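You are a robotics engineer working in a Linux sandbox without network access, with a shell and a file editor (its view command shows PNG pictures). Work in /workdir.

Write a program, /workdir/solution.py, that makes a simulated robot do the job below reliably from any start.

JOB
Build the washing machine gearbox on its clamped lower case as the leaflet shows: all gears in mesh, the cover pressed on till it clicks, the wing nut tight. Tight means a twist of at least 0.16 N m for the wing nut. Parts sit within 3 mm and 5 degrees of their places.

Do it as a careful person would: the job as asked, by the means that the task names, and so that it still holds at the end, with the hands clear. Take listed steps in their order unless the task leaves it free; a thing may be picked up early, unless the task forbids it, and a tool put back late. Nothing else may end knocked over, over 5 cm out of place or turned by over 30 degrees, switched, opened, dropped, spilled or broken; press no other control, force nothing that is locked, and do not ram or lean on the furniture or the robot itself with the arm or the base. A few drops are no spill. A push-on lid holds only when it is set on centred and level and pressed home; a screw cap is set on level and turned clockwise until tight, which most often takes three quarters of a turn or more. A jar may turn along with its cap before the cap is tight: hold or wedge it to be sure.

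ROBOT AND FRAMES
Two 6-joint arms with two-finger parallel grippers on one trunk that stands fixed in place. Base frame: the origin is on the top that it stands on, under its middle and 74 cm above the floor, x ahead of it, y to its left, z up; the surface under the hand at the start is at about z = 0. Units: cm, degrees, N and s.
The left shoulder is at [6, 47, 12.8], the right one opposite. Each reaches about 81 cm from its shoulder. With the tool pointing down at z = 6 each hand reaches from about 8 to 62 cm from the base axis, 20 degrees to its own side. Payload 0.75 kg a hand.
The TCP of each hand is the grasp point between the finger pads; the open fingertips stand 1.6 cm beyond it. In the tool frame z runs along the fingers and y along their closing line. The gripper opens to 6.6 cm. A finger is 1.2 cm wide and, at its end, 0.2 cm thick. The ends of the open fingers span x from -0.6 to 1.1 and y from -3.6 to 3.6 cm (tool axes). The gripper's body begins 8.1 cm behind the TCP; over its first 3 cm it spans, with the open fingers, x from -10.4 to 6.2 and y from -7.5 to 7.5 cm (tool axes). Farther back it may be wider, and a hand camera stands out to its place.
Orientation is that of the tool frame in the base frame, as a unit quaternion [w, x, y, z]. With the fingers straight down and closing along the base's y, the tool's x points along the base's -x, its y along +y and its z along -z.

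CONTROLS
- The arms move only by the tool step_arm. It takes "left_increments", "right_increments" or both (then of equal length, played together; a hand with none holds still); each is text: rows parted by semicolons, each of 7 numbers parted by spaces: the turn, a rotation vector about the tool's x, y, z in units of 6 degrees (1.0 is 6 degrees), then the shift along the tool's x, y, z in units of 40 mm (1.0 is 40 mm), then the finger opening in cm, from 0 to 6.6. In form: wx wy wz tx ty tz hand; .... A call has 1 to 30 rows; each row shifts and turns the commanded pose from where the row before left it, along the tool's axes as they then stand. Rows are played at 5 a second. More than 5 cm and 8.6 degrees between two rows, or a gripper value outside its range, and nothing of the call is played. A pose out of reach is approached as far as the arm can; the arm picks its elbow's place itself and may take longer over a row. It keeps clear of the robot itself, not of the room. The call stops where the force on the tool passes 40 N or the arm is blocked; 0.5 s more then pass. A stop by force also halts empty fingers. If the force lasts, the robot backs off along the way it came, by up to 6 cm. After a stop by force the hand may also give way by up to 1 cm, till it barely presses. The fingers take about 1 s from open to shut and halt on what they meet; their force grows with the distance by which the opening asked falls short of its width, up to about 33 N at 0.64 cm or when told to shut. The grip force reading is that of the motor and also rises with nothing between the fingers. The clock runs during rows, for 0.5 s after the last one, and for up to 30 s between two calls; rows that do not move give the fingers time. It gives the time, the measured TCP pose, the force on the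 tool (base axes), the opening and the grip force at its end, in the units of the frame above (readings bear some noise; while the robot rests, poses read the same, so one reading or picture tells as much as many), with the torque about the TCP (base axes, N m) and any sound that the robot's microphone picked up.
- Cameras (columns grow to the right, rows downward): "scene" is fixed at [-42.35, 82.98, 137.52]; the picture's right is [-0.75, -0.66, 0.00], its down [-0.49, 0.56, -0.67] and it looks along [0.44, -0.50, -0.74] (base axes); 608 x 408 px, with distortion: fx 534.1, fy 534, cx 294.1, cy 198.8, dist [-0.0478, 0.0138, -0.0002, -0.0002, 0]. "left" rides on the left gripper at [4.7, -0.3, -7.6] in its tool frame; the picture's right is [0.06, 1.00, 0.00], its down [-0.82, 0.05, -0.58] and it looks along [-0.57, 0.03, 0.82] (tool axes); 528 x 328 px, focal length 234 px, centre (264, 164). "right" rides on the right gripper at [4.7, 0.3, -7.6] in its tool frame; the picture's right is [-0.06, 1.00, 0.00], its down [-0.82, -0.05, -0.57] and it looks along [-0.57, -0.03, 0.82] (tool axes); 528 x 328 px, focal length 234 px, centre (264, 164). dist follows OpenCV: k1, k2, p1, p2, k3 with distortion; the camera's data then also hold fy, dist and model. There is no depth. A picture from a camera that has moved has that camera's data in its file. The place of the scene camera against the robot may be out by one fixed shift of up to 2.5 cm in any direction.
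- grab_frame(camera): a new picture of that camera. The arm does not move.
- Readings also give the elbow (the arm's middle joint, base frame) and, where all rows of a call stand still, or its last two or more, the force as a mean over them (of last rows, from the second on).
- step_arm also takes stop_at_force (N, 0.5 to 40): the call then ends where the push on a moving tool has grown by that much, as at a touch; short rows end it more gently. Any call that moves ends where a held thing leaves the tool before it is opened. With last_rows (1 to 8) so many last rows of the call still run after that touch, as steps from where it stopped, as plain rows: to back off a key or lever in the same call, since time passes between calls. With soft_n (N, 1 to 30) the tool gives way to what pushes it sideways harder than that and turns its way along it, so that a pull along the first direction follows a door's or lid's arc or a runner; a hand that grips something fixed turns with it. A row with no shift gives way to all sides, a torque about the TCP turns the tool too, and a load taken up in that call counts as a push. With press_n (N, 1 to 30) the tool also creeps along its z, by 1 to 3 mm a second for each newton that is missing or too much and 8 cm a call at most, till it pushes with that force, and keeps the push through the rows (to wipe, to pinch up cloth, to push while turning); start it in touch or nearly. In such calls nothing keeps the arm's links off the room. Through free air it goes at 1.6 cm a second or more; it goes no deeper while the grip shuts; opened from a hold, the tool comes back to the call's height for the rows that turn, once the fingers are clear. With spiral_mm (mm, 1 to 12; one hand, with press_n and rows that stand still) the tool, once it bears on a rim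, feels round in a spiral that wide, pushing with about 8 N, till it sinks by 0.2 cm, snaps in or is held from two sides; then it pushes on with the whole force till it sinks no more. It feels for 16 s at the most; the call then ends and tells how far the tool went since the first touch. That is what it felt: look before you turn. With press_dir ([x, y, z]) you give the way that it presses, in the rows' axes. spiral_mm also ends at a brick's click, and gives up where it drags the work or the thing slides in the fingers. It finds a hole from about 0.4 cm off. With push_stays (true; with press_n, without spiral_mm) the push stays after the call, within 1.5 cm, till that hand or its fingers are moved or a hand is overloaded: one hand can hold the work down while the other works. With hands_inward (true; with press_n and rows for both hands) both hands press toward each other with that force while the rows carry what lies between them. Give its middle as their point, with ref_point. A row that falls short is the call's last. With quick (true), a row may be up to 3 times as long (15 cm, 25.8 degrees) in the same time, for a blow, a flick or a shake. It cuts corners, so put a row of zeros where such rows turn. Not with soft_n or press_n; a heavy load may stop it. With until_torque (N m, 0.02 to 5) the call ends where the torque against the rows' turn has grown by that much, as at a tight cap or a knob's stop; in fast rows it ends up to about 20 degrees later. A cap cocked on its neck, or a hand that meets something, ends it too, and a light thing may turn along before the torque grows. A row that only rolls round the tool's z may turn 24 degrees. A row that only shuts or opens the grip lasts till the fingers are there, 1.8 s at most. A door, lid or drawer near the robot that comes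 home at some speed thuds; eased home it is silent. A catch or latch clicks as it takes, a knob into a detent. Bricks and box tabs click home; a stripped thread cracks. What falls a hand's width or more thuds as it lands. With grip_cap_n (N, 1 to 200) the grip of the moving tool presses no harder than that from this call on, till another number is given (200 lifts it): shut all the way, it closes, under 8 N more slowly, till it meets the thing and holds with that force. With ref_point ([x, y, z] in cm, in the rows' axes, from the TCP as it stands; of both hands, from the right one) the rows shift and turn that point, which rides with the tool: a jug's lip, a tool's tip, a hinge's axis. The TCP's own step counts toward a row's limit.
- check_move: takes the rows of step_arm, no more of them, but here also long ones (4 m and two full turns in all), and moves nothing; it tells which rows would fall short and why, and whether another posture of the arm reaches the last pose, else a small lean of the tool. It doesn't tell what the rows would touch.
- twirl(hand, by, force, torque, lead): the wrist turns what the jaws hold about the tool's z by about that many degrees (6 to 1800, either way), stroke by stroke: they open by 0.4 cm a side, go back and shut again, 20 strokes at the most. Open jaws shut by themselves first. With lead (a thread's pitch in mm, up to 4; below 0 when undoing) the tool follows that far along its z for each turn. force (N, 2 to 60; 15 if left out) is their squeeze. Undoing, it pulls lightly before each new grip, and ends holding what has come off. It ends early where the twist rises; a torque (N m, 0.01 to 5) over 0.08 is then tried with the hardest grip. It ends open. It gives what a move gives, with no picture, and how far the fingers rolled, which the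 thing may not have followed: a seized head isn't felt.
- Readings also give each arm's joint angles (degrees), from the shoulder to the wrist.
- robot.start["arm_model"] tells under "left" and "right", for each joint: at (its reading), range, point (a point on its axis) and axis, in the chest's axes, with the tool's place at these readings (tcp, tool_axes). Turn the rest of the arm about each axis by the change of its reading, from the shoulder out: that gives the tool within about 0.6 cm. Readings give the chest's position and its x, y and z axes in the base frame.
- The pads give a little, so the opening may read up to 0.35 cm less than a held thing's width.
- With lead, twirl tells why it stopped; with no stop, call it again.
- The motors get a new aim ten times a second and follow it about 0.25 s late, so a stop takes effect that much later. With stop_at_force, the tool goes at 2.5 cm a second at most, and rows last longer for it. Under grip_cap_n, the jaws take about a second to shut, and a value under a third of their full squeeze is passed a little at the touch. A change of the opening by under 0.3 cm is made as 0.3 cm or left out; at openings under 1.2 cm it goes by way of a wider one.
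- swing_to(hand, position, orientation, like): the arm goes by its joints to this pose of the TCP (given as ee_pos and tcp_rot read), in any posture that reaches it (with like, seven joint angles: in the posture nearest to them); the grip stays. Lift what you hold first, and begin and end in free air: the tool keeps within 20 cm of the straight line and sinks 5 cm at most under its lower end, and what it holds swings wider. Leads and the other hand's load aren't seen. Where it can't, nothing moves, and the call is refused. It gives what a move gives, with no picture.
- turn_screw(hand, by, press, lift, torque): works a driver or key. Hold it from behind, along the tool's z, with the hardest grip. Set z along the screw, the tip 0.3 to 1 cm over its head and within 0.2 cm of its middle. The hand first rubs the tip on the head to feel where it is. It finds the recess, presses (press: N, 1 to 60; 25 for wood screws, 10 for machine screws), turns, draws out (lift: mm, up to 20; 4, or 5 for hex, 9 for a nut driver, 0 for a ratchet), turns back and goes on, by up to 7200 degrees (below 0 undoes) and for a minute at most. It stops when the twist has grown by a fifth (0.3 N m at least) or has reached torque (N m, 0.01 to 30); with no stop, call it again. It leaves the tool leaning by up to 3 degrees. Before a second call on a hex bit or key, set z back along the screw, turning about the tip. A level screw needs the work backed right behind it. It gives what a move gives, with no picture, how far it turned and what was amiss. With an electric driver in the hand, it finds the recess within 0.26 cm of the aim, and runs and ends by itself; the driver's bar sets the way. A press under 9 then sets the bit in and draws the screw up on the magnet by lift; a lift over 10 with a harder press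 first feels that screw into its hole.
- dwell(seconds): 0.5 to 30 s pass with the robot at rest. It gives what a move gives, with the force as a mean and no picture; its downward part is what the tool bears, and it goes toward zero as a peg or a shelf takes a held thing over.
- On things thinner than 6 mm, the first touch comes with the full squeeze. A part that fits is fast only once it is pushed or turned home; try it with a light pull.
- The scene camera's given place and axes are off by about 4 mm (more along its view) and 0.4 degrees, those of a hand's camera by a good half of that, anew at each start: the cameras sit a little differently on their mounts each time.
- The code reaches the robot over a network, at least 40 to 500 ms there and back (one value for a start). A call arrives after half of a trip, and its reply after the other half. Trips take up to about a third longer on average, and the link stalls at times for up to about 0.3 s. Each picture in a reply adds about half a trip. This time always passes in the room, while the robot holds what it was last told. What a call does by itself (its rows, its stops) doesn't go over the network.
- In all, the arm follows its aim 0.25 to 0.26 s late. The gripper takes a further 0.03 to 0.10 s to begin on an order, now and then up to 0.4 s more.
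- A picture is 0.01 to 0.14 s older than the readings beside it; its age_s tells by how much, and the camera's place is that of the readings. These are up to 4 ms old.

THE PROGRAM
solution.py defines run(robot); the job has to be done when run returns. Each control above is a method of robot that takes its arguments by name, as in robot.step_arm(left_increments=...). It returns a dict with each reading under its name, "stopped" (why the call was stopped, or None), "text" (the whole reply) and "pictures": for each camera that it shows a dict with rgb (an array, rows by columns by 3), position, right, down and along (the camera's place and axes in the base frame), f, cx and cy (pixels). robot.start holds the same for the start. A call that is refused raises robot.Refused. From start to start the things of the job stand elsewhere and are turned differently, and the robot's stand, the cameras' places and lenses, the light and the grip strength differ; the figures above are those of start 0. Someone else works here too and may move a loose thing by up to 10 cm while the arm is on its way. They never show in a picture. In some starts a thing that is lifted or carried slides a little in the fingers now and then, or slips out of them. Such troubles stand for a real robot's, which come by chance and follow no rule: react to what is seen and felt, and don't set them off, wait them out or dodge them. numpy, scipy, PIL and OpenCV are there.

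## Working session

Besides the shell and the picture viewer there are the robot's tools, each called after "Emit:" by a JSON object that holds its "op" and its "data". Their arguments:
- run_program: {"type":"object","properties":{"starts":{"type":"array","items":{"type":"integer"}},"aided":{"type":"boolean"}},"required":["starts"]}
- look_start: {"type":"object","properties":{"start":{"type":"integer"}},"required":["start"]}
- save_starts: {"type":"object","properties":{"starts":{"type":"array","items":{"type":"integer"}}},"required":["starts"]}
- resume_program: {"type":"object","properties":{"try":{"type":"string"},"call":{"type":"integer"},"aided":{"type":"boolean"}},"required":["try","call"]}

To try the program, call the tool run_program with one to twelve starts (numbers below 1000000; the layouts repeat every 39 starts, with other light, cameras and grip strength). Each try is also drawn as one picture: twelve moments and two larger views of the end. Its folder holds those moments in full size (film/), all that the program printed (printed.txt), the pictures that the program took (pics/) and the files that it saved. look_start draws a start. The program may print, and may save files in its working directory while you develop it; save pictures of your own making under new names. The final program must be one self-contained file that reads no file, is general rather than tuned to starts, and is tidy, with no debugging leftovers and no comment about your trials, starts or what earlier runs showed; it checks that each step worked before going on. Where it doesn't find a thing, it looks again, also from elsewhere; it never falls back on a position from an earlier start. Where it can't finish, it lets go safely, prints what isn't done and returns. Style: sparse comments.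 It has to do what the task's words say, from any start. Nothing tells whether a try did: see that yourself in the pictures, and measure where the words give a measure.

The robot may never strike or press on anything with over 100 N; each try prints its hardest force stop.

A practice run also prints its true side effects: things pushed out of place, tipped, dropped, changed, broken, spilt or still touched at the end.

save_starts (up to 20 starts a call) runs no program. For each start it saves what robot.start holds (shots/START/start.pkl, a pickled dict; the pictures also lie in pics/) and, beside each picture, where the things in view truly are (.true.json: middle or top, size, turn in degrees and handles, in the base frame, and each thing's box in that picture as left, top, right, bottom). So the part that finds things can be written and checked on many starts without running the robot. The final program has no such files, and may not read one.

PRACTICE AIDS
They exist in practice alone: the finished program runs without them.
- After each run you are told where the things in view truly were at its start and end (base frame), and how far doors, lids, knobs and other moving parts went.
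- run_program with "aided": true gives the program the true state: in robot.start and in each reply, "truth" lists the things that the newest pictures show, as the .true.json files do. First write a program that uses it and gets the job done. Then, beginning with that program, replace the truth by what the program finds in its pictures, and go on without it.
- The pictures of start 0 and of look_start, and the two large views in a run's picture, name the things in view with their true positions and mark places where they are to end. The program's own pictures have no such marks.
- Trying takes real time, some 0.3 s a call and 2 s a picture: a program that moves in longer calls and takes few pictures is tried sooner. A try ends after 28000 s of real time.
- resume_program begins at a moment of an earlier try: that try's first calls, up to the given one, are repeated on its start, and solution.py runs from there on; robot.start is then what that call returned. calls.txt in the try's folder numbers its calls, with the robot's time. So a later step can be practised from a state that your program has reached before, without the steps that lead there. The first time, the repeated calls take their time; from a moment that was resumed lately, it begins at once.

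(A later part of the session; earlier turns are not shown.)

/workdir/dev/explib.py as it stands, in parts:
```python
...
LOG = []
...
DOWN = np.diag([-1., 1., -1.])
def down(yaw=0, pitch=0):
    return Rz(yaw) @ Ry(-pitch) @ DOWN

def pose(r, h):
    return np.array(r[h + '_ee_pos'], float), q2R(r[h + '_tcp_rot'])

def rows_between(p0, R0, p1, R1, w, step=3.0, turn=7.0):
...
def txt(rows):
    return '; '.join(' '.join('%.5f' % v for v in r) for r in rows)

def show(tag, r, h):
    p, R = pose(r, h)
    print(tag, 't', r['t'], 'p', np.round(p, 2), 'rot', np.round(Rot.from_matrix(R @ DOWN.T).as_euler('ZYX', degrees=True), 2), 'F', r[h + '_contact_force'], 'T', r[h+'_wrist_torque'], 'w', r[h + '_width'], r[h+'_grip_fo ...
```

Emit:
{"op": "run_program", "data": {"starts": [0], "aided": true}}

```text
start 0: the program ran to its end; ended at 34 s after 38 calls; force stops 0; side effects: none; picture: runs/003_start0/film.png
truly, at the start (base frame, cm): planet carrier middle [31.4, 9.4, 1.6], turned -66.0 degrees; planet gear middle [29.1, 20.6, 1.2], turned -68.0 degrees; planet gear middle [30.4, -2.4, 1.2], turned -14.0 degrees; planet gear middle [14.5, 9.4, 1.2], turned 40.0 degrees; planet gear middle [27.4, -12.6, 1.2], turned 21.0 degrees; sun gear shaft middle [19.9, -0.1, 4.0], turned -171.0 degrees; ring gear middle [45.6, 26.4, 0.8], turned 55.0 degrees; belt pulley middle [27.4, -23.2, 1.1], turned -93.0 degrees; gearbox cover middle [40.1, -29.2, 1.4], turned -98.0 degrees; wing nut middle [18.8, -27.0, 1.1], turned -15.0 degrees; leaflet middle [62.6, -7.0, 13.3], turned -88.0 degrees; buzzer middle [42.7, 45.5, 1.8], turned -90.0 degrees; white relay middle [37.7, 46.7, 1.9], turned -90.0 degrees
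truly, at the end (base frame, cm): planet carrier middle [31.4, 9.4, 1.6], turned -66.0 degrees; planet gear middle [29.1, 20.6, 1.2], turned -68.0 degrees; planet gear middle [30.4, -2.4, 1.2], turned -14.0 degrees; planet gear middle [14.5, 9.4, 1.2], turned 40.0 degrees; planet gear middle [27.4, -12.6, 1.2], turned 21.0 degrees; sun gear shaft middle [19.9, -0.1, 4.0], turned -171.0 degrees; ring gear middle [45.6, 26.4, 0.8], turned 55.0 degrees; belt pulley middle [27.4, -23.2, 1.1], turned -93.0 degrees; gearbox cover middle [40.1, -29.2, 1.4], turned -98.0 degrees; wing nut middle [18.8, -27.0, 1.1], turned -15.0 degrees; white relay middle [37.7, 46.7, 1.9], turned -90.0 degrees; buzzer middle [42.7, 45.5, 1.8], turned -90.0 degrees; ceramic fuse middle [32.7, 52.5, 2.1], turned -90.0 degrees; leaflet middle [62.6, -7.0, 13.3], turned -88.0 degrees; rectifier module middle [37.7, 53.0, 2.1], turned -90.0 degrees; control card middle [42.7, 51.0, 2.5], turned -90.0 degrees
 F [3.3, 8.6, -1.9] T [-0.07, 0.04, -0.08] w 6.59 0.1 q [67.1, 28.4, 0.0, 80.1, -53.9, 61.1, 90.3] stop None 
go [40, -3, 25] t 27.0 p [39.73 -3.18 24.43] rot [  1.19 -50.2   -1.19] F [0.4, -0.3, -3.9] T [0.03, -0.07, 0.07] w 6.59 0.1 q [67.3, 23.9, 0.0, 67.3, -48.2, 72.2, 75.2] stop None 
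go [47, 6, 27] t 28.3 p [43.98  2.11 28.52] rot [ -2.06 -50.79   3.26] F [-2.1, -4.7, -0.9] T [0.07, -0.1, 0.03] w 6.59 0.1 q [65.1, 48.9, 0.0, 15.2, -43.8, 87.7, 55.9] stop None 
go [43, 6, 20] t 29.9 p [43.05  5.8  19.86] rot [  0.31 -49.8   -0.4 ] F [-1.2, -4.2, 0.3] T [0.03, 0.03, 0.04] w 6.59 0.0 q [67.6, 58.3, 0.0, 13.7, -45.2, 85.8, 61.6] stop None 
go [40, 6, 14] t 31.3 p [40.03  6.25 11.76] rot [  1.43 -49.52  -2.55] F [5.1, 14.4, -0.7] T [-0.06, 0.04, -0.08] w 6.59 0.0 q [70.7, 51.1, 0.0, 43.3, -49.0, 74.0, 79.7] stop None 
go [40, 6, 25] t 33.1 p [39.7   5.64 24.95] rot [ -1.42 -50.8    2.45] F [-1.9, -5.4, -1.7] T [0.06, -0.11, 0.06] w 6.59 0.0 q [70.7, 52.7, 0.0, 15.0, -46.3, 89.0, 61.8] stop None 
taken dict_keys(['stopped', 'text', 'taken', 'truth', 'pictures'])
t: 34.2
left_ee_pos: [29.97, 35.22, 24.96]
left_tcp_rot: [-0.003, -0.003, 1.0, -0.004]
left_contact_force: [1.6, -1.5, 0.1]
left_mean force: [1.54, -0.74, 0.1]
left_wrist_torque: [0.01, -0.03, 0.02]
left_width: 6.59
left_grip_force: 0.1
left_joint angles: [25.8, -17.2, 0.0, 103.9, 0.6, 93.5, 26.1]
left_elbow: [3.11, 48.39, 43.21]
right_ee_pos: [39.71, 5.63, 24.96]
right_tcp_rot: [0.429, 0.002, 0.903, 0.014]
right_contact_force: [-2.4, -4.7, -0.6]
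right_mean force: [-1.73, -4.94, -0.67]
right_wrist_torque: [0.02, -0.12, 0.1]
right_width: 6.59
right_grip_force: 0.1
right_joint angles: [70.7, 52.8, 0.0, 15.0, -46.3, 89.0, 61.7]
right_elbow: [15.11, -21.12, 26.18]
chest position: [0.0, -0.03, 12.79]
chest axes: [[1.0, 0.0, 0.0], [0.0, 1.0, 0.0], [0.0, 0.0, 1.0]] dict_keys(['stopped', 'text', 't', 'left_ee_pos', 'left_tcp_rot', 'left_contact_force', 'left_mean force', 'left_wrist_torque', 'left_width', 'left_grip_force', 'left_joint angles', 'left_elbow', 'right_ee_pos', 'right_tcp_rot', 'right_contact_force', 'right_mean force', 'right_wrist_torque', 'right_width', 'right_grip_force', 'right_joint angles', 'right_elbow', 'chest position', 'chest axes', 'truth', 'pictures'])
right hand would fall short: row 2 (row 2: the arm is stretched; short by 69.0 cm and 0.0 degrees; no clear posture reaches the last pose from here) dict_keys(['stopped', 'text', 'right hand would fall short', 'truth', 'pictures'])
```

```bash
cd /workdir/runs/003_start0 && ls . pics film && head -c 7000 printed.txt; head -20 calls.txt
```

```text
.:
calls.txt
film
film.png
pics
printed.txt
solution.py

film:
00_0s.png
01_6s.png
02_6s.png
03_12s.png
04_12s.png
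05_18s.png
06_18s.png
07_24s.png
08_24s.png
09_30s.png
10_30s.png
11_34s.png

pics:
000_left.json
000_left.png
000_right.json
000_right.png
000_scene.json
000_scene.png
011_right.json
011_right.png
014_right.json
014_right.png
016_right.json
016_right.png
019_right.json
019_right.png
022_right.json
022_right.png
024_right.json
024_right.png
027_right.json
027_right.png
030_right.json
030_right.png
032_right.json
032_right.png
035_right.json
035_right.png
038_right.json
038_right.png
040_right.json
040_right.png
['Refused', 'start']
start t 0.0 p [ 30.79 -17.64  29.37] rot [-0.    0.34 -0.46] F [0.1, 0.5, 0.0] T [0.02, 0.03, 0.03] w 6.59 0.0 q [49.8, 7.1, 0.0, 68.4, 0.0, 105.1, 49.7] stop None ['scene', 'right', 'left']
go [30, 35, 25] t 2.4 p [30.24 34.95 24.96] rot [ 0.11  0.34 -0.34] F [4.3, -3.2, 2.2] T [-0.04, -0.2, 0.04] w 6.59 0.0 q [26.1, -16.6, 0.0, 103.4, 0.5, 93.3, 26.2] stop None 
t: 2.4
left_ee_pos: [30.24, 34.95, 24.96]
left_tcp_rot: [-0.003, -0.001, 1.0, -0.003]
left_contact_force: [4.3, -3.2, 2.2]
left_wrist_torque: [-0.04, -0.2, 0.04]
left_width: 6.59
left_grip_force: 0.0
left_joint angles: [26.1, -16.6, 0.0, 103.4, 0.5, 93.3, 26.2]
left_elbow: [3.39, 48.3, 43.3]
right_ee_pos: [30.81, -17.65, 29.39]
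right_tcp_rot: [-0.003, -0.001, 1.0, -0.004]
right_contact_force: [-1.2, -2.1, -2.3]
right_wrist_torque: [0.12, -0.05, 0.05]
right_width: 6.59
right_grip_force: 0.1
right_joint angles: [49.9, 7.1, 0.0, 68.4, -0.1, 105.1, 49.7]
right_elbow: [12.2, -39.7, 41.8]
left joints allow a turn about the tool's z of: [200.0, -150.0]
chest position: [0.0, -0.03, 12.79]
chest axes: [[1.0, 0.0, 0.0], [0.0, 1.0, 0.0], [0.0, 0.0, 1.0]]
dict_keys(['stopped', 'text', 't', 'left_ee_pos', 'left_tcp_rot', 'left_contact_force', 'left_wrist_torque', 'left_width', 'left_grip_force', 'left_joint angles', 'left_elbow', 'right_ee_pos', 'right_tcp_rot', 'right_contact_force', 'right_wrist_torque', 'right_width', 'right_grip_force', 'right_joint angles', 'right_elbow', "left joints allow a turn about the tool's z of", 'chest position', 'chest axes', 'truth', 'pictures'])
zero t 3.2 p [ 30.81 -17.64  29.4 ] rot [ 0.11  0.34 -0.46] F [-0.9, -1.7, -1.7] T [0.11, -0.05, 0.01] w 6.59 0.0 q [49.9, 7.1, 0.0, 68.4, -0.1, 105.2, 49.7] stop None 
zero t 4.1 p [ 30.81 -17.64  29.41] rot [ 0.11  0.34 -0.46] F [-1.2, -1.8, -2.0] T [0.16, -0.02, 0.07] w 6.59 0.1 q [49.9, 7.1, 0.0, 68.4, -0.1, 105.2, 49.7] stop None 
zero t 4.9 p [ 30.81 -17.64  29.41] rot [ 0.11  0.34 -0.46] F [0.0, -1.4, -1.2] T [0.08, -0.02, -0.01] w 6.59 0.0 q [49.9, 7.1, 0.0, 68.3, -0.1, 105.2, 49.7] stop None 
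1mm t 5.8 p [ 30.8  -17.64  29.41] rot [ 0.11  0.34 -0.46] F [1.9, 1.0, 1.5] T [-0.01, 0.07, 0.0] w 6.59 0.1 q [49.9, 7.1, 0.0, 68.3, -0.1, 105.2, 49.7] stop None 
1mm t 6.7 p [ 30.76 -17.61  29.4 ] rot [ 0.11  0.34 -0.46] F [1.7, 2.3, 2.7] T [0.09, -0.01, 0.07] w 6.59 0.1 q [50.0, 7.1, 0.0, 68.4, -0.1, 105.2, 49.8] stop None 
1mm t 7.5 p [ 30.68 -17.58  29.32] rot [ 0.11  0.46 -0.69] F [4.3, 3.7, 4.1] T [-0.01, 0.03, 0.06] w 6.59 0.0 q [50.1, 7.1, 0.0, 68.5, -0.1, 105.2, 49.9] stop None 
1mm t 8.3 p [ 30.54 -17.57  29.07] rot [ 0.11  0.69 -1.03] F [3.8, 5.6, 4.5] T [-0.08, 0.1, 0.07] w 6.59 0.0 q [50.2, 7.1, 0.0, 69.1, -0.1, 105.1, 50.1] stop None 
go [47, -20, 27] t 10.7 p [ 46.85 -19.7   26.75] rot [ -0.62 -49.13   0.54] F [4.9, 4.5, 2.2] T [-0.04, 0.1, -0.06] w 6.59 0.1 q [46.7, 3.2, 0.0, 91.8, -42.1, 54.9, 62.6] stop None 
go [43, -20, 20] t 12.1 p [ 43.38 -20.21  19.88] rot [  0.06 -50.05  -0.41] F [4.5, 4.8, 0.0] T [-0.09, 0.09, -0.1] w 6.59 0.0 q [50.6, 1.0, 0.0, 108.5, -53.3, 48.0, 80.0] stop None 
go [40, -20, 14] t 13.5 p [ 39.92 -20.17  15.13] rot [ -1.13 -51.17   1.3 ] F [1.4, 2.3, 2.3] T [-0.08, 0.03, -0.14] w 6.59 0.1 q [55.5, 1.0, 0.0, 119.2, -63.5, 45.5, 97.4] stop None 
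go [40, -20, 25] t 15.1 p [ 39.88 -19.74  23.29] rot [  2.47 -49.    -2.39] F [-0.3, 1.1, -3.9] T [0.08, -0.06, 0.07] w 6.59 0.0 q [55.6, -3.7, 0.0, 106.6, -48.9, 56.2, 74.9] stop None 
go [47, -11, 27] t 16.6 p [ 46.63 -11.37  28.59] rot [ -1.43 -50.81   1.95] F [-4.9, -6.4, -3.3] T [0.03, -0.06, 0.03] w 6.59 0.0 q [54.6, 14.7, 0.0, 73.6, -43.9, 63.8, 65.1] stop None 
go [43, -11, 20] t 18.2 p [ 43.55 -10.83  19.75] rot [ -0.65 -50.05   0.3 ] F [2.4, 4.1, 1.4] T [-0.1, 0.12, -0.09] w 6.59 0.1 q [58.4, 15.1, 0.0, 89.7, -51.4, 56.8, 81.4] stop None 
go [40, -11, 14] t 19.6 p [ 40.06 -10.99  14.35] rot [ -0.65 -50.05   0.3 ] F [1.9, 3.3, 1.7] T [-0.06, -0.01, -0.12] w 6.59 0.0 q [62.5, 15.2, 0.0, 100.6, -58.0, 53.4, 95.1] stop None 
go [40, -11, 25] t 21.2 p [ 39.99 -10.83  23.25] rot [  3.01 -49.23  -3.27] F [-0.2, 0.2, -4.3] T [0.07, -0.06, 0.1] w 6.59 0.1 q [62.7, 10.8, 0.0, 88.5, -49.0, 64.3, 76.9] stop None 
go [47, -3, 27] t 22.6 p [46.51 -3.4  29.01] rot [ -1.34 -50.91   2.29] F [-5.5, -8.9, -3.7] T [0.02, -0.06, 0.04] w 6.59 0.0 q [59.9, 31.0, 0.0, 47.2, -43.3, 74.5, 61.7] stop None 
go [43, -3, 20] t 24.2 p [43.46 -2.71 18.25] rot [  0.86 -48.76  -1.9 ] F [4.5, 10.3, 0.8] T [-0.07, 0.05, -0.12] w 6.59 0.0 q [63.4, 30.4, 0.0, 67.7, -48.3, 65.9, 77.6] stop None 
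go [40, -3, 14] t 25.4 p [39.99 -2.9  14.01] rot [-1.000e-02 -5.005e+01 -2.500e-01] F [3.3, 8.6, -1.9] T [-0.07, 0.04, -0.08] w 6.59 0.1 q [67.1, 28.4, 0.0, 80.1, -53.9, 61.1, 90.3] stop None 
go [40, -3, 25] t 27.0 p [39.73 -3.18 24.43] rot [  1.19 -50.2   -1.19] F [0.4, -0.3, -3.9] T [0.03, -0.07, 0.07] w 6.59 0.1 q [67.3, 23.9, 0.0, 67.3, -48.2, 72.2, 75.2] stop None 
go [47, 6, 27] t 28.3 p [43.98  2.11 28.52] rot [ -2.06 -50.79   3.26] F [-2.1, -4.7, -0.9] T [0.07, -0.1, 0.03] w 6.59 0.1 q [65.1, 48.9, 0.0, 15.2, -43.8, 87.7, 55.9] stop None 
go [43, 6, 20] t 29.9 p [43.05  5.8  19.86] rot [  0.31 -49.8   -0.4 ] F [-1.2, -4.2, 0.3] T [0.03, 0.03, 0.04] w 6.59 0.0 q [67.6, 58.3, 0.0, 13.7, -45.2, 85.8, 61.6] stop None 
go [40, 6, 14] t 31.3 p [40.03  6.25 11.76] rot [  1.43 -49.52  -2.55] F [5.1, 14.4, -0.7] T [-0.06, 0.04, -0.08] w 6.59 0.0 q [70.7, 51.1, 0.0, 43.3, -49.0, 74.0, 79.7] stop None 
go [40, 6, 25] t 33.1 p [39.7   5.64 24.95] rot [ -1.42 -50.8    2.45] F [-1.9, -5.4, -1.7] T [0.06, -0.11, 0.06] w 6.59 0.0 q [70.7, 52.7, 0.0, 15.0, -46.3, 89.0, 61.8] stop None 
taken dict_keys(['stopped', 'text', 'taken', 'truth', 'pictures'])
t: 34.2
left_ee_pos: [29.97, 35.22, 24.96]
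left_tcp_rot: [-0.003, -0.003, 1.0, -0.004]
left_contact_force: [1.6, -1.5, 0.1]
left_mean force: [1.54, -0.74, 0.1]
left_wrist_torque: [0.01, -0.03, 0.02]
left_width: 6.59
left_grip_force: 0.1
left_joint angles: [25.8, -17.2, 0.0, 103.9, 0.6, 93.5, 26.1]
left_elbow: [3.11, 48.39, 43.21]
right_ee_pos: [39.71, 5.63, 24.96]
right_tcp_rot: [0.429, 0.002, 0.903, 0.014]
right_contact_force: [-2.4, -4.7, -0.6]
right_mean force: [-1.73, -4.94, -0.67]
right_wrist_torque: [0.02, -0.12, 0.1]
right_width: 6.59
right_grip_force: 0.1
right_joint angles: [70.7, 52.8, 0.0, 15.0, -46.3, 89.0, 61.7]
right_elbow: [15.11, -21.12, 26.18]
chest position: [0.0, -0.03, 12.79]
chest axes: [[1.0, 0.0, 0.0], [0.0, 1.0, 0.0], [0.0, 0.0, 1.0]] dict_keys(['stopped', 'text', 't', 'left_ee_pos', 'left_tcp_rot', 'left_contact_force', 'left_mean force', 'left_wrist_torque', 'left_width', 'left_grip_force', 'left_joint angles', 'left_elbow', 'right_ee_pos', 'right_tcp_rot', 'right_contact_force', 'right_mean force', 'right_wrist_torque', 'right_width', 'right_grip_force', 'right_joint angles', 'right_elbow', 'chest position', 'chest axes', 'truth', 'pictures'])
right hand would fall short: row 2 (row 2: the arm is stretched; short by 1 2.4 s step_arm
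2 3.2 s step_arm
3 4.1 s step_arm
4 4.9 s step_arm
5 5.8 s step_arm
6 6.7 s step_arm
7 7.5 s step_arm
8 8.3 s step_arm
9 10.7 s step_arm
10 10.8 s grab_frame
11 12.1 s step_arm
12 12.2 s grab_frame
13 13.5 s step_arm
14 13.7 s grab_frame
15 15.1 s step_arm
16 16.6 s step_arm
17 16.7 s grab_frame
18 18.2 s step_arm
19 18.3 s grab_frame
20 19.6 s step_arm
```

View /workdir/runs/003_start0/film.png

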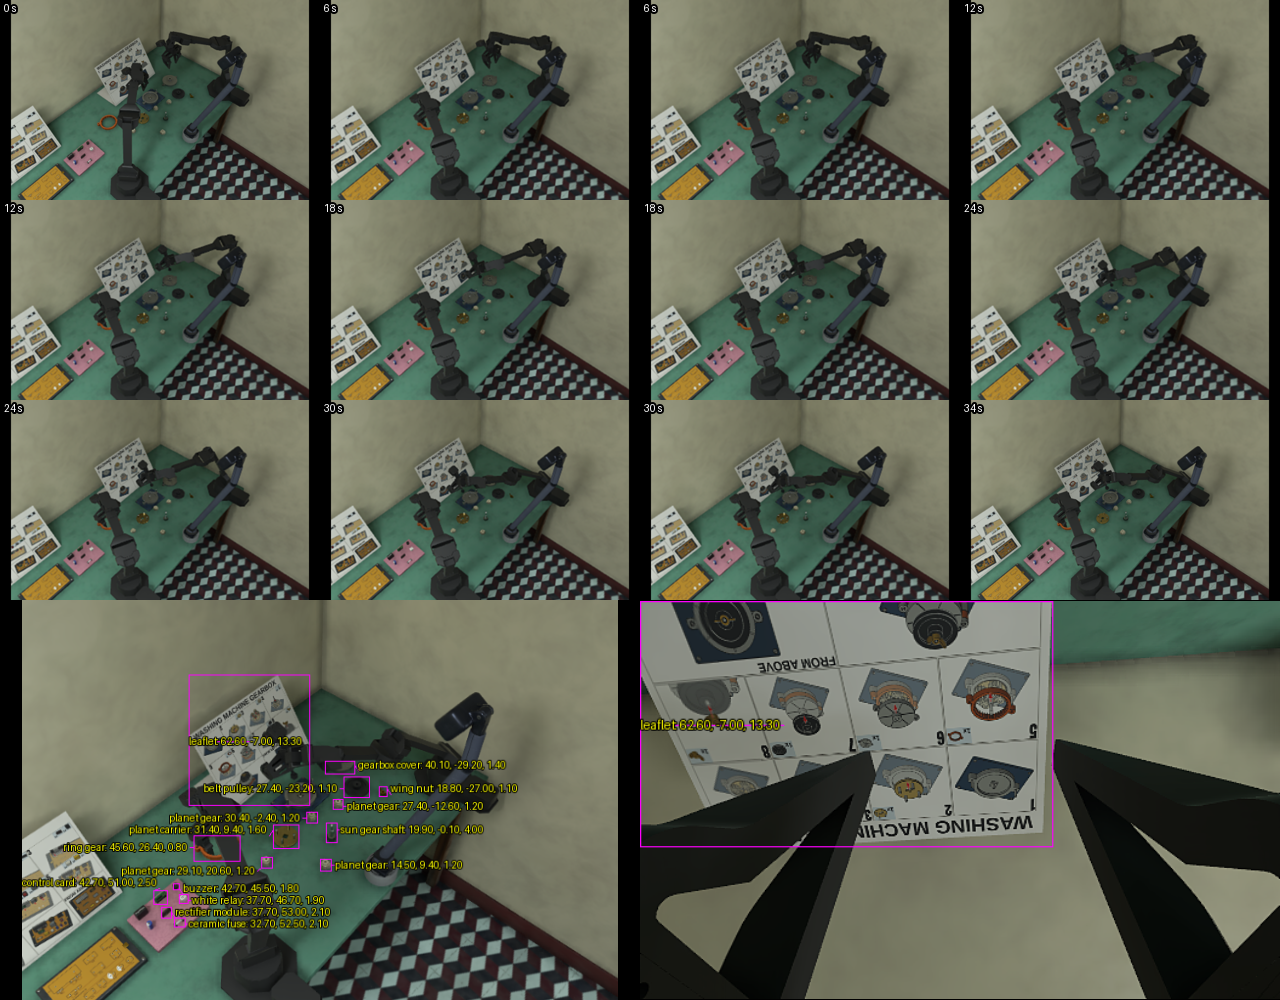

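```bash
cd /workdir && cat > dev/mont.py <<'E'
import sys, cv2, numpy as np
# usage: mont.py out cols scale rot files...
out, cols, sc, rot = sys.argv[1], int(sys.argv[2]), float(sys.argv[3]), int(sys.argv[4])
ims=[]
for f in sys.argv[5:]:
    im=cv2.imread(f)
    if rot: im=im[::-1,::-1]
    im=cv2.resize(im,None,fx=sc,fy=sc,interpolation=cv2.INTER_CUBIC if sc>1 else cv2.INTER_AREA)
    cv2.putText(im,f.split('/')[-1][:-4],(3,14),0,0.5,(0,255,255),1)
    ims.append(im)
H=max(i.shape[0] for i in ims); W=max(i.shape[1] for i in ims)
ims=[cv2.copyMakeBorder(i,0,H-i.shape[0],0,W-i.shape[1],0) for i in ims]
while len(ims)%cols: ims.append(np.zeros_like(ims[0]))
cv2.imwrite(out,np.vstack([np.hstack(ims[i:i+cols]) for i in range(0,len(ims),cols)]))
E
python3 dev/mont.py tmp/a.png 3 1.2 1 runs/003_start0/pics/0[1-4]*_right.png
```

```text
(no output)
```

View /workdir/tmp/a.png

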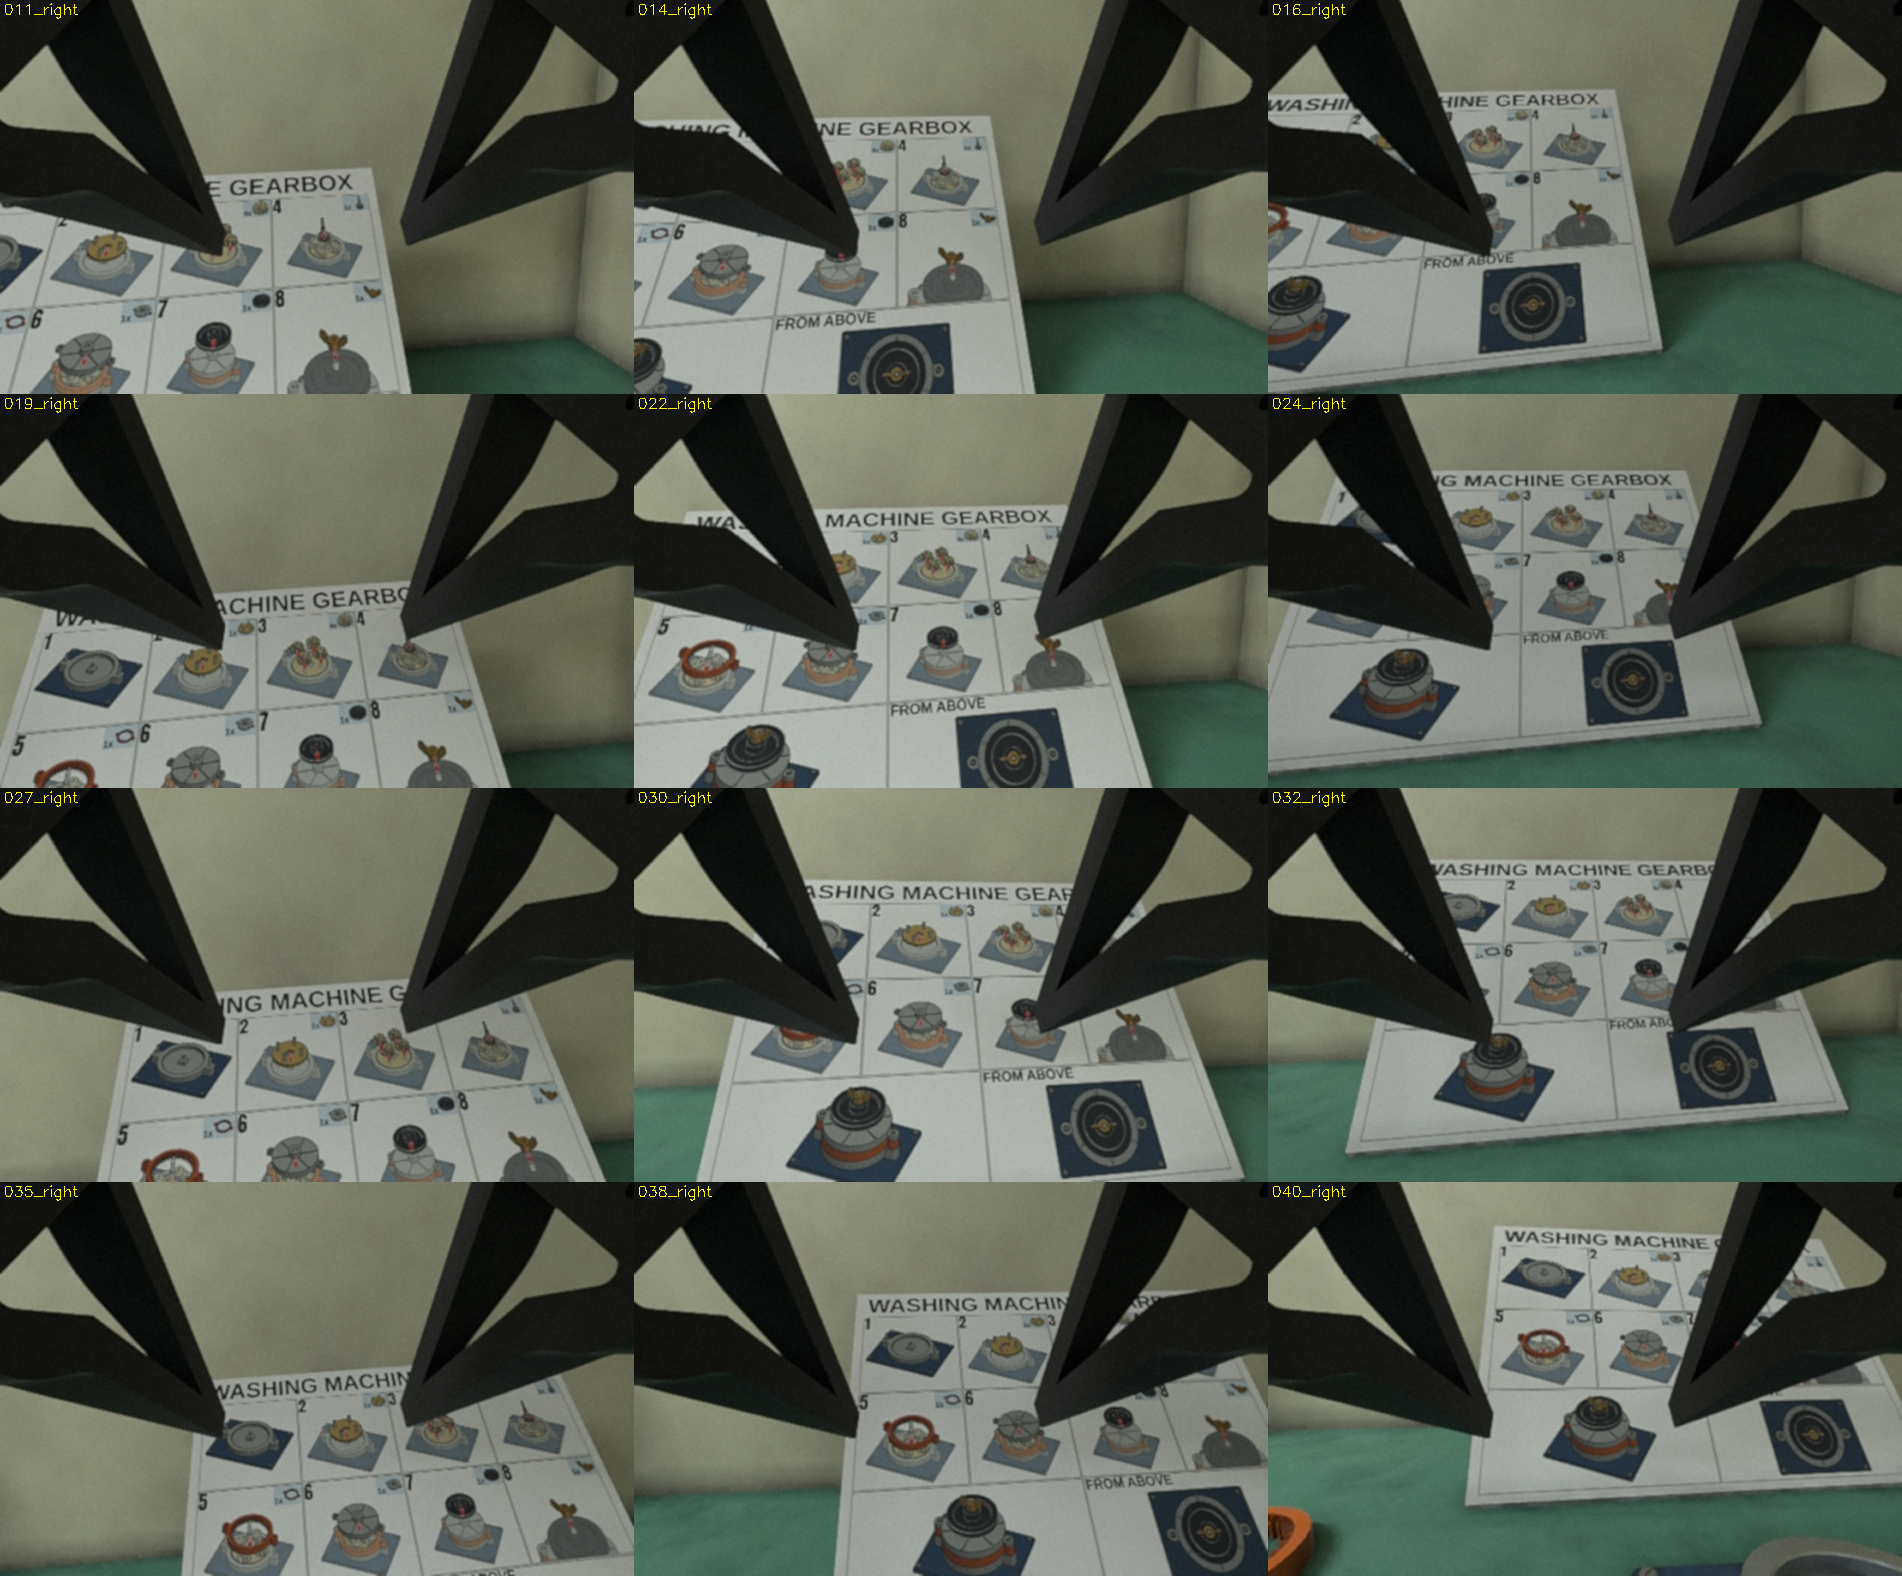

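```bash
cd /workdir && cat >> dev/explib.py <<'E'

class Arm:
    def __init__(s, robot, h):
        s.robot, s.h = robot, h
        s.r = robot.start
        s.p, s.R = pose(s.r, h)
        if s.r['t'] == 0: s.R = DOWN.copy()
        s.w = 6.6
    def go(s, p1, R1=None, w=None, step=3.0, turn=7.0, quiet=False, extra=0, **k):
        p1 = np.array(p1, float)
        R1 = s.R if R1 is None else R1
        s.w = s.w if w is None else w
        rows = rows_between(s.p, s.R, p1, R1, s.w, step, turn) + [[0]*6+[s.w]]*extra
        for i in range(0, len(rows), 30):
            s.r = s.robot.step_arm(**{s.h + '_increments': txt(rows[i:i+30])}, **k)
            if s.r['stopped']: break
        s.p, s.R = p1, R1
        if s.r['stopped']: s.p, s.R = pose(s.r, s.h)
        if not quiet: show('go %s' % np.round(p1, 2), s.r, s.h)
        return s.r
    def snap(s, tag='', cam=None):
        g = s.robot.grab_frame(camera=cam or s.h)
        LOG.append(dict(tag=tag, h=s.h, pic=g['pictures'][cam or s.h], truth=g.get('truth'), read={k: v for k, v in s.r.items() if k not in ('pictures', 'truth')}, cmd=(s.p.copy(), s.R.copy())))
        return g

def dump():
    pickle.dump(LOG, open('log.pkl', 'wb'))
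E
cat > dev/e2.py <<'E'
def run(robot):
    L, R = Arm(robot, 'left'), Arm(robot, 'right')
    L.go([30, 35, 25])
    T = {}
    for t in robot.start['truth']['things'] if isinstance(robot.start['truth'], dict) and 'things' in robot.start['truth'] else robot.start['truth']:
        print(t)
    for y in (-36, -26, -16, -7):
        yaw = 10 if y < -20 else 25
        for x, z in ((50.5, 23), (46.5, 15.5)):
            R.go([x, y, z], down(yaw, 40), extra=1)
            R.snap('leaf')
    R.go([35, -10, 25], down())
    dump()
E
cat dev/explib.py dev/e2.py > solution.py
```

```text
(no output)
```

Emit:
{"op": "run_program", "data": {"starts": [3], "aided": true}}

```text
start 3: the program ran to its end; ended at 21 s after 18 calls; force stops 0; side effects: none; picture: runs/004_start3/film.png
truly, at the start (base frame, cm): planet carrier middle [17.2, -6.9, 1.6], turned 21.0 degrees; planet gear middle [7.4, -10.0, 1.2], turned 127.0 degrees; planet gear middle [27.7, -4.0, 1.2], turned -81.0 degrees; planet gear middle [23.7, 12.5, 1.2], turned 138.0 degrees; planet gear middle [37.0, -24.9, 1.2], turned -138.0 degrees; sun gear shaft middle [15.5, 15.1, 4.0], turned 112.0 degrees; ring gear middle [43.3, 12.5, 0.8], turned -21.0 degrees; belt pulley middle [12.1, -29.1, 1.1], turned -165.0 degrees; gearbox cover middle [32.0, -40.2, 1.4], turned 8.0 degrees; wing nut middle [16.9, -17.8, 1.1], turned 158.0 degrees; buzzer middle [32.7, 30.5, 1.8], turned -90.0 degrees; leaflet middle [53.8, -21.0, 13.3], turned -90.0 degrees; white relay middle [27.7, 31.7, 1.9], turned -90.0 degrees; control card middle [32.7, 36.0, 2.5], turned -90.0 degrees; pink parts block middle [27.7, 37.5, 1.2], turned -90.0 degrees
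truly, at the end (base frame, cm): planet carrier middle [17.2, -6.9, 1.6], turned 21.0 degrees; planet gear middle [7.4, -10.0, 1.2], turned 127.0 degrees; planet gear middle [27.7, -4.0, 1.2], turned -81.0 degrees; planet gear middle [23.7, 12.5, 1.2], turned 138.0 degrees; planet gear middle [37.0, -24.9, 1.2], turned -138.0 degrees; sun gear shaft middle [15.5, 15.1, 4.0], turned 112.0 degrees; ring gear middle [43.3, 12.5, 0.8], turned -21.0 degrees; belt pulley middle [12.1, -29.1, 1.1], turned -165.0 degrees; gearbox cover middle [32.0, -40.2, 1.4], turned 8.0 degrees; wing nut middle [16.9, -17.8, 1.1], turned 158.0 degrees; control card middle [32.7, 36.0, 2.5], turned -90.0 degrees; rectifier module middle [27.7, 38.0, 2.1], turned -90.0 degrees; white relay middle [27.7, 31.7, 1.9], turned -90.0 degrees; buzzer middle [32.7, 30.5, 1.8], turned -90.0 degrees; black film capacitor middle [32.7, 43.0, 2.5], turned -90.0 degrees; blue can capacitor middle [27.7, 43.7, 2.4], turned -90.0 degrees
[0.0, 2.7]}
{'name': 'wing nut', 'centre': [16.9, -17.8, 1.1], 'size': [4.2, 1.7, 2.2], 'yaw': 158.0, 'tilt': 0, 'foot_top_z': [0.0, 2.2]}
{'name': 'buzzer', 'centre': [32.7, 30.5, 1.8], 'size': [1.6, 1.6, 2.0], 'yaw': -90.0, 'tilt': 0, 'foot_top_z': [0.8, 2.8]}
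{'name': 'leaflet', 'centre': [53.8, -21.0, 13.3], 'size': [42.0, 19.3, 26.5], 'yaw': -90.0, 'tilt': 0, 'foot_top_z': [0.0, 26.5]}
{'name': 'white relay', 'centre': [27.7, 31.7, 1.9], 'size': [1.9, 1.6, 2.2], 'yaw': -90.0, 'tilt': 0, 'foot_top_z': [0.8, 3.0]}
{'name': 'control card', 'centre': [32.7, 36.0, 2.5], 'size': [4.0, 0.6, 3.4], 'yaw': -90.0, 'tilt': 0, 'foot_top_z': [0.8, 4.2]}
{'name': 'pink parts block', 'centre': [27.7, 37.5, 1.2], 'size': [19.0, 14.6, 2.4], 'yaw': -90.0, 'tilt': 0, 'foot_top_z': [0.0, 2.5]}
go [ 50.5 -36.   23. ] t 5.5 p [ 50.36 -35.87  23.32] rot [ 1.000e+01 -3.993e+01  3.000e-02] F [-0.2, 0.2, 2.7] T [-0.06, 0.18, -0.01] w 6.59 0.1 q [15.6, -5.0, 0.0, 103.7, -5.2, 41.6, 8.2] stop None 
go [ 46.5 -36.   15.5] t 7.1 p [ 46.42 -35.98  14.53] rot [ 10.4  -38.28  -0.58] F [6.0, 1.6, 1.0] T [-0.09, 0.18, -0.08] w 6.59 0.2 q [17.6, -6.4, 0.0, 122.2, -11.2, 26.6, 15.8] stop None 
go [ 50.5 -26.   23. ] t 9.2 p [ 50.04 -26.23  22.61] rot [ 10.22 -39.55  -0.26] F [-5.2, -4.6, -2.9] T [0.13, -0.13, 0.05] w 6.59 0.1 q [30.5, 1.9, 0.0, 96.9, -18.5, 45.1, 29.1] stop None 
go [ 46.5 -26.   15.5] t 10.8 p [ 46.47 -25.95  14.34] rot [ 10.46 -38.36  -1.09] F [5.3, 3.7, -0.8] T [-0.09, 0.14, -0.08] w 6.59 0.2 q [34.2, 1.8, 0.0, 113.0, -29.2, 33.2, 44.1] stop None 
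go [ 50.5 -16.   23. ] t 12.9 p [ 50.32 -16.38  22.56] rot [ 25.14 -39.18  -0.37] F [-4.8, -3.7, -2.0] T [-0.01, -0.06, 0.0] w 6.59 0.0 q [37.7, 11.2, 0.0, 84.6, -11.5, 46.4, 17.8] stop None 
go [ 46.5 -16.   15.5] t 14.5 p [ 46.68 -16.07  13.98] rot [ 25.48 -37.85  -0.93] F [5.1, 4.2, 0.9] T [-0.11, 0.15, -0.07] w 6.59 0.1 q [41.3, 10.9, 0.0, 101.5, -19.7, 32.6, 29.4] stop None 
go [50.5 -7.  23. ] t 16.5 p [50.56 -7.23 22.51] rot [ 25.19 -39.43  -0.44] F [-5.8, -7.1, -2.7] T [0.07, -0.16, 0.09] w 6.59 0.0 q [46.3, 24.3, 0.0, 65.2, -16.8, 54.5, 26.6] stop None 
go [46.5 -7.  15.5] t 18.2 p [46.54 -7.29 13.4 ] rot [ 25.8  -37.75  -1.51] F [6.6, 6.4, 0.2] T [-0.1, 0.14, -0.08] w 6.59 0.0 q [49.9, 22.4, 0.0, 85.1, -24.8, 40.5, 38.9] stop None 
go [ 35. -10.  25.] t 20.6 p [ 34.81 -10.17  24.8 ] rot [ 0.46 -0.11 -0.46] F [-5.3, -6.5, -5.1] T [0.08, -0.12, -0.01] w 6.59 0.0 q [52.1, 24.2, 0.0, 52.2, -0.4, 103.9, 51.6] stop None
```

```bash
cd /workdir && python3 dev/mont.py tmp/a.png 2 1.5 1 $(ls runs/004_start3/pics/*_right.png | tail -8)
```

```text
(no output)
```

View /workdir/tmp/a.png

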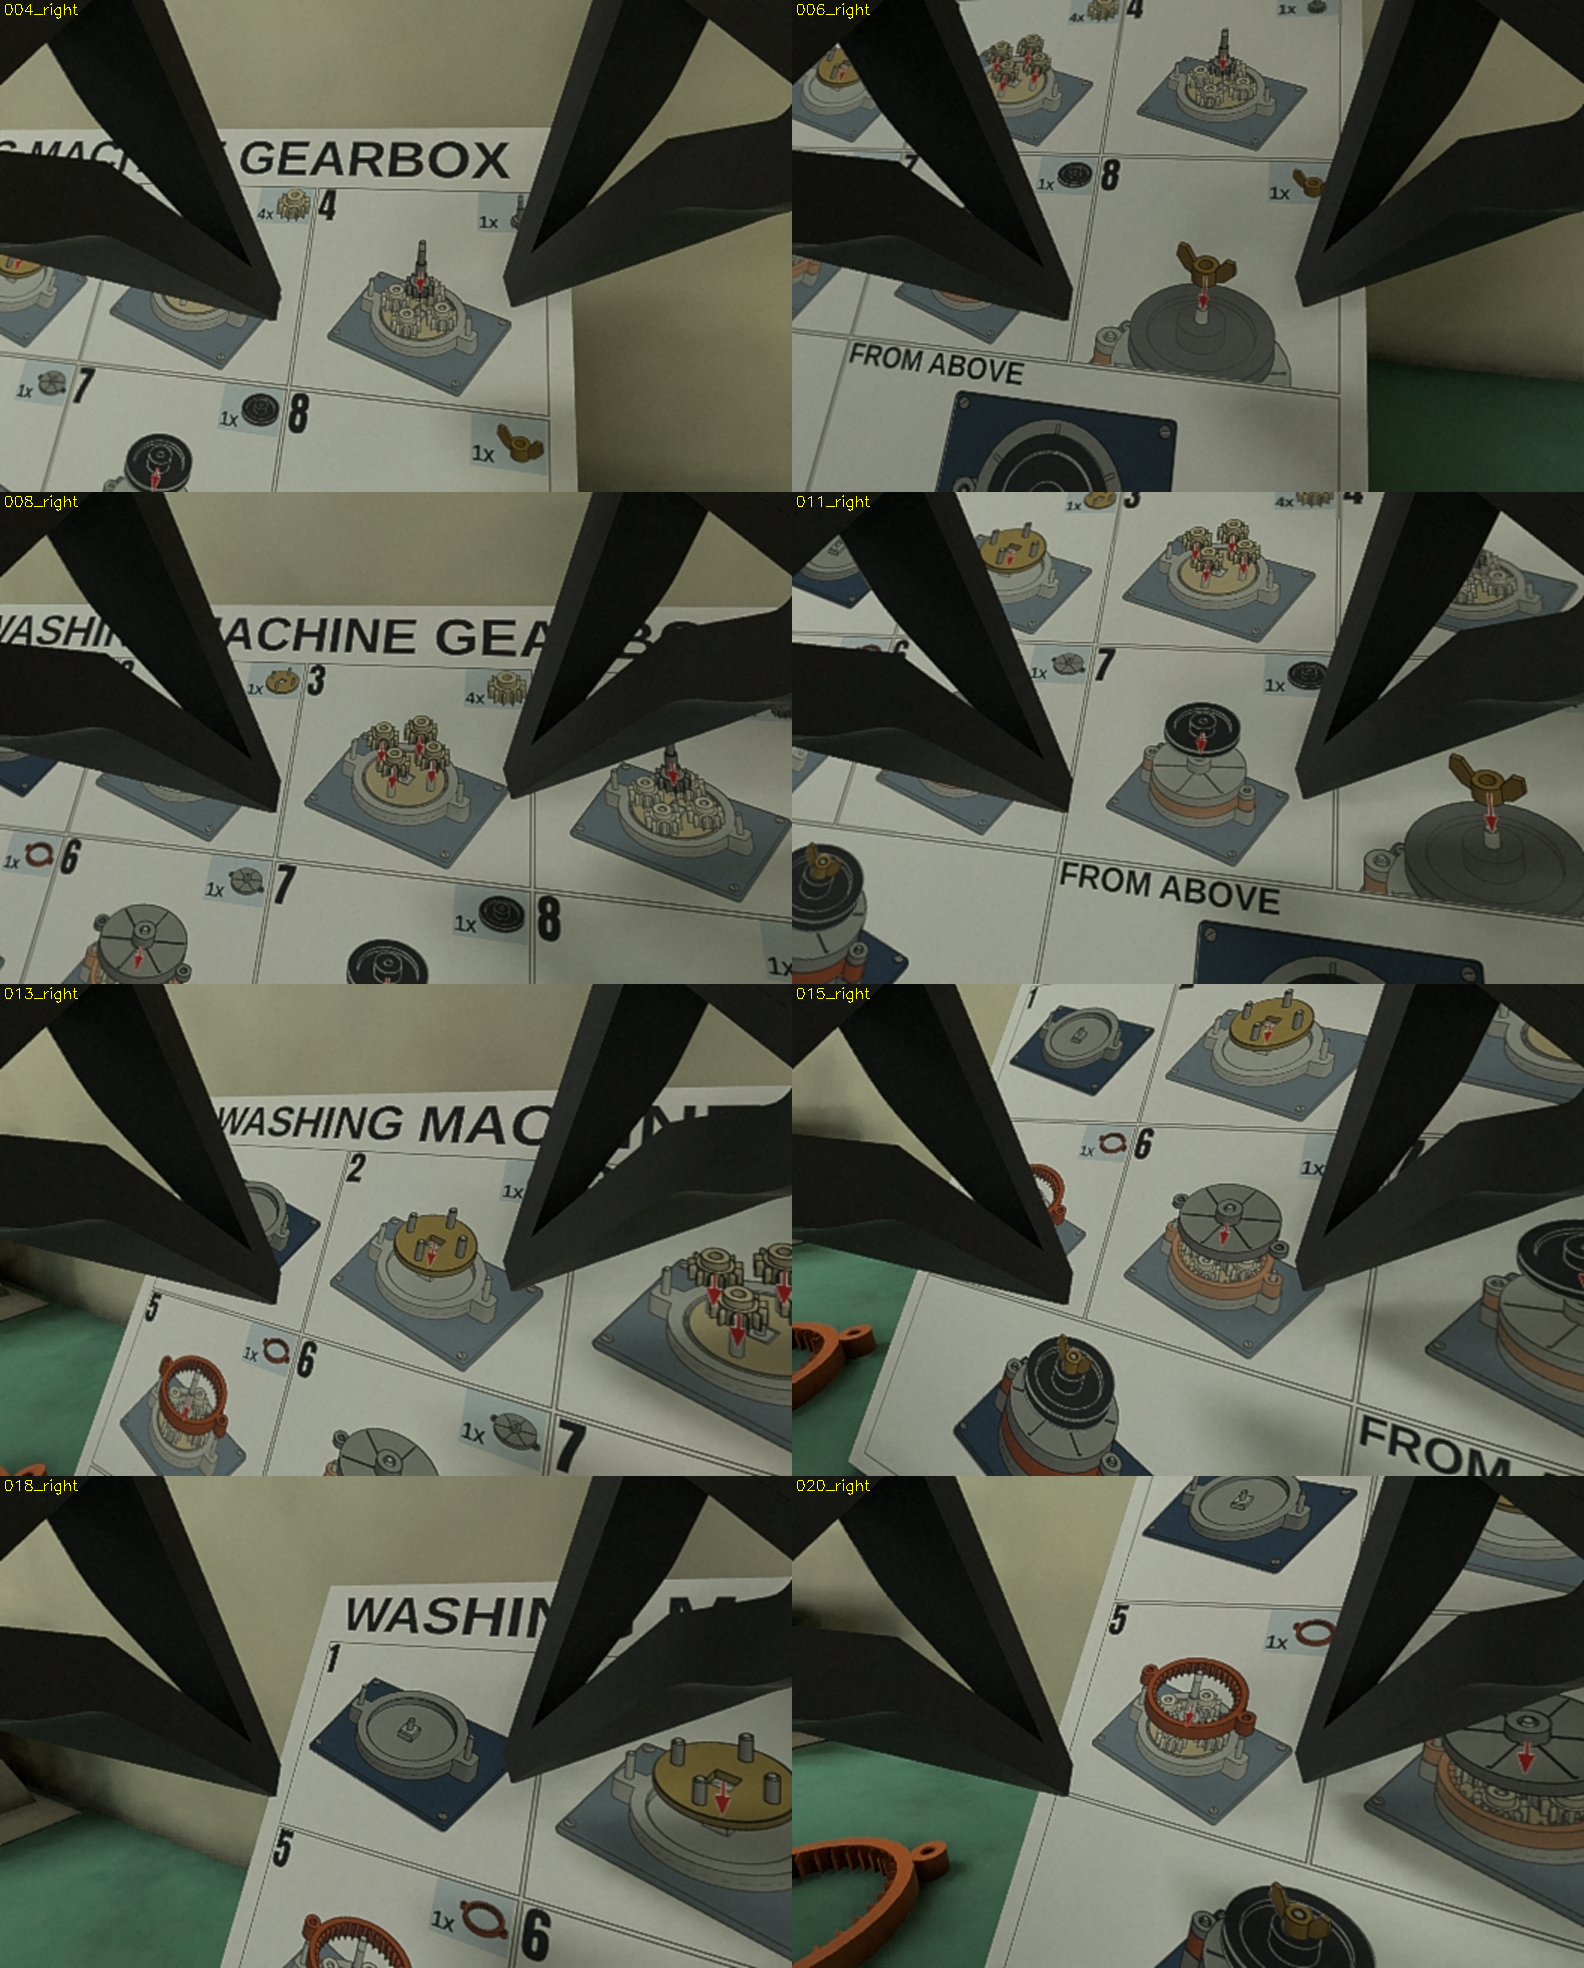

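```bash
cd /workdir && cat > dev/e3.py <<'E'
def run(robot):
    L, R = Arm(robot, 'left'), Arm(robot, 'right')
    sc = robot.start['pictures']['scene']
    d = sc['along'] + sc['right'] * (355 - sc['cx']) / sc['f'] + sc['down'] * (160 - sc['cy']) / sc['f']
    case = sc['position'] + d * (2 - sc['position'][2]) / d[2]
    print('case', case)
    T = {t['name']: np.array(t['centre']) for t in robot.start['truth']}
    T['planet gear'] = np.array([t['centre'] for t in robot.start['truth'] if t['name'] == 'planet gear'][0])
    T['case'] = case
    def tour(A, name, dist, views):
        c = T[name]
        sh = np.array([6, 47 if A.h == 'left' else -47])
        az = np.degrees(np.arctan2(c[1] - sh[1], c[0] - sh[0]))
        A.go([A.p[0], A.p[1], 18], quiet=True)
        A.go([c[0], c[1], 18], down(az), quiet=True)
        for yaw, pitch, dd in views:
            Rr = down(az + yaw, pitch)
            A.go(c - (dist + dd) * Rr[:, 2] + [0, 0, 1.0], Rr, extra=1)
            A.snap(name)
    L.go([30, 35, 25])
    V = [(0, 0, 0), (0, -20, 0), (70, 0, 0), (-70, 0, 0), (0, 25, 1), (0, 50, 3)]
    tour(R, 'case', 6, V + [(0, 0, 6), (-90, 0, 6), (-45, 0, 3), (-45, 30, 3), (-45, 45, 6)])
    for n in ('gearbox cover', 'wing nut', 'belt pulley', 'planet gear'):
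        tour(R, n, 4, V)
    R.go([30, -30, 25], down())
    tour(L, 'planet carrier', 5, V)
    tour(L, 'sun gear shaft', 6.5, V)
    tour(L, 'ring gear', 5, V)
    L.go([30, 35, 25], down())
    dump()
E
cat dev/explib.py dev/e3.py > solution.py
```

```text
(no output)
```

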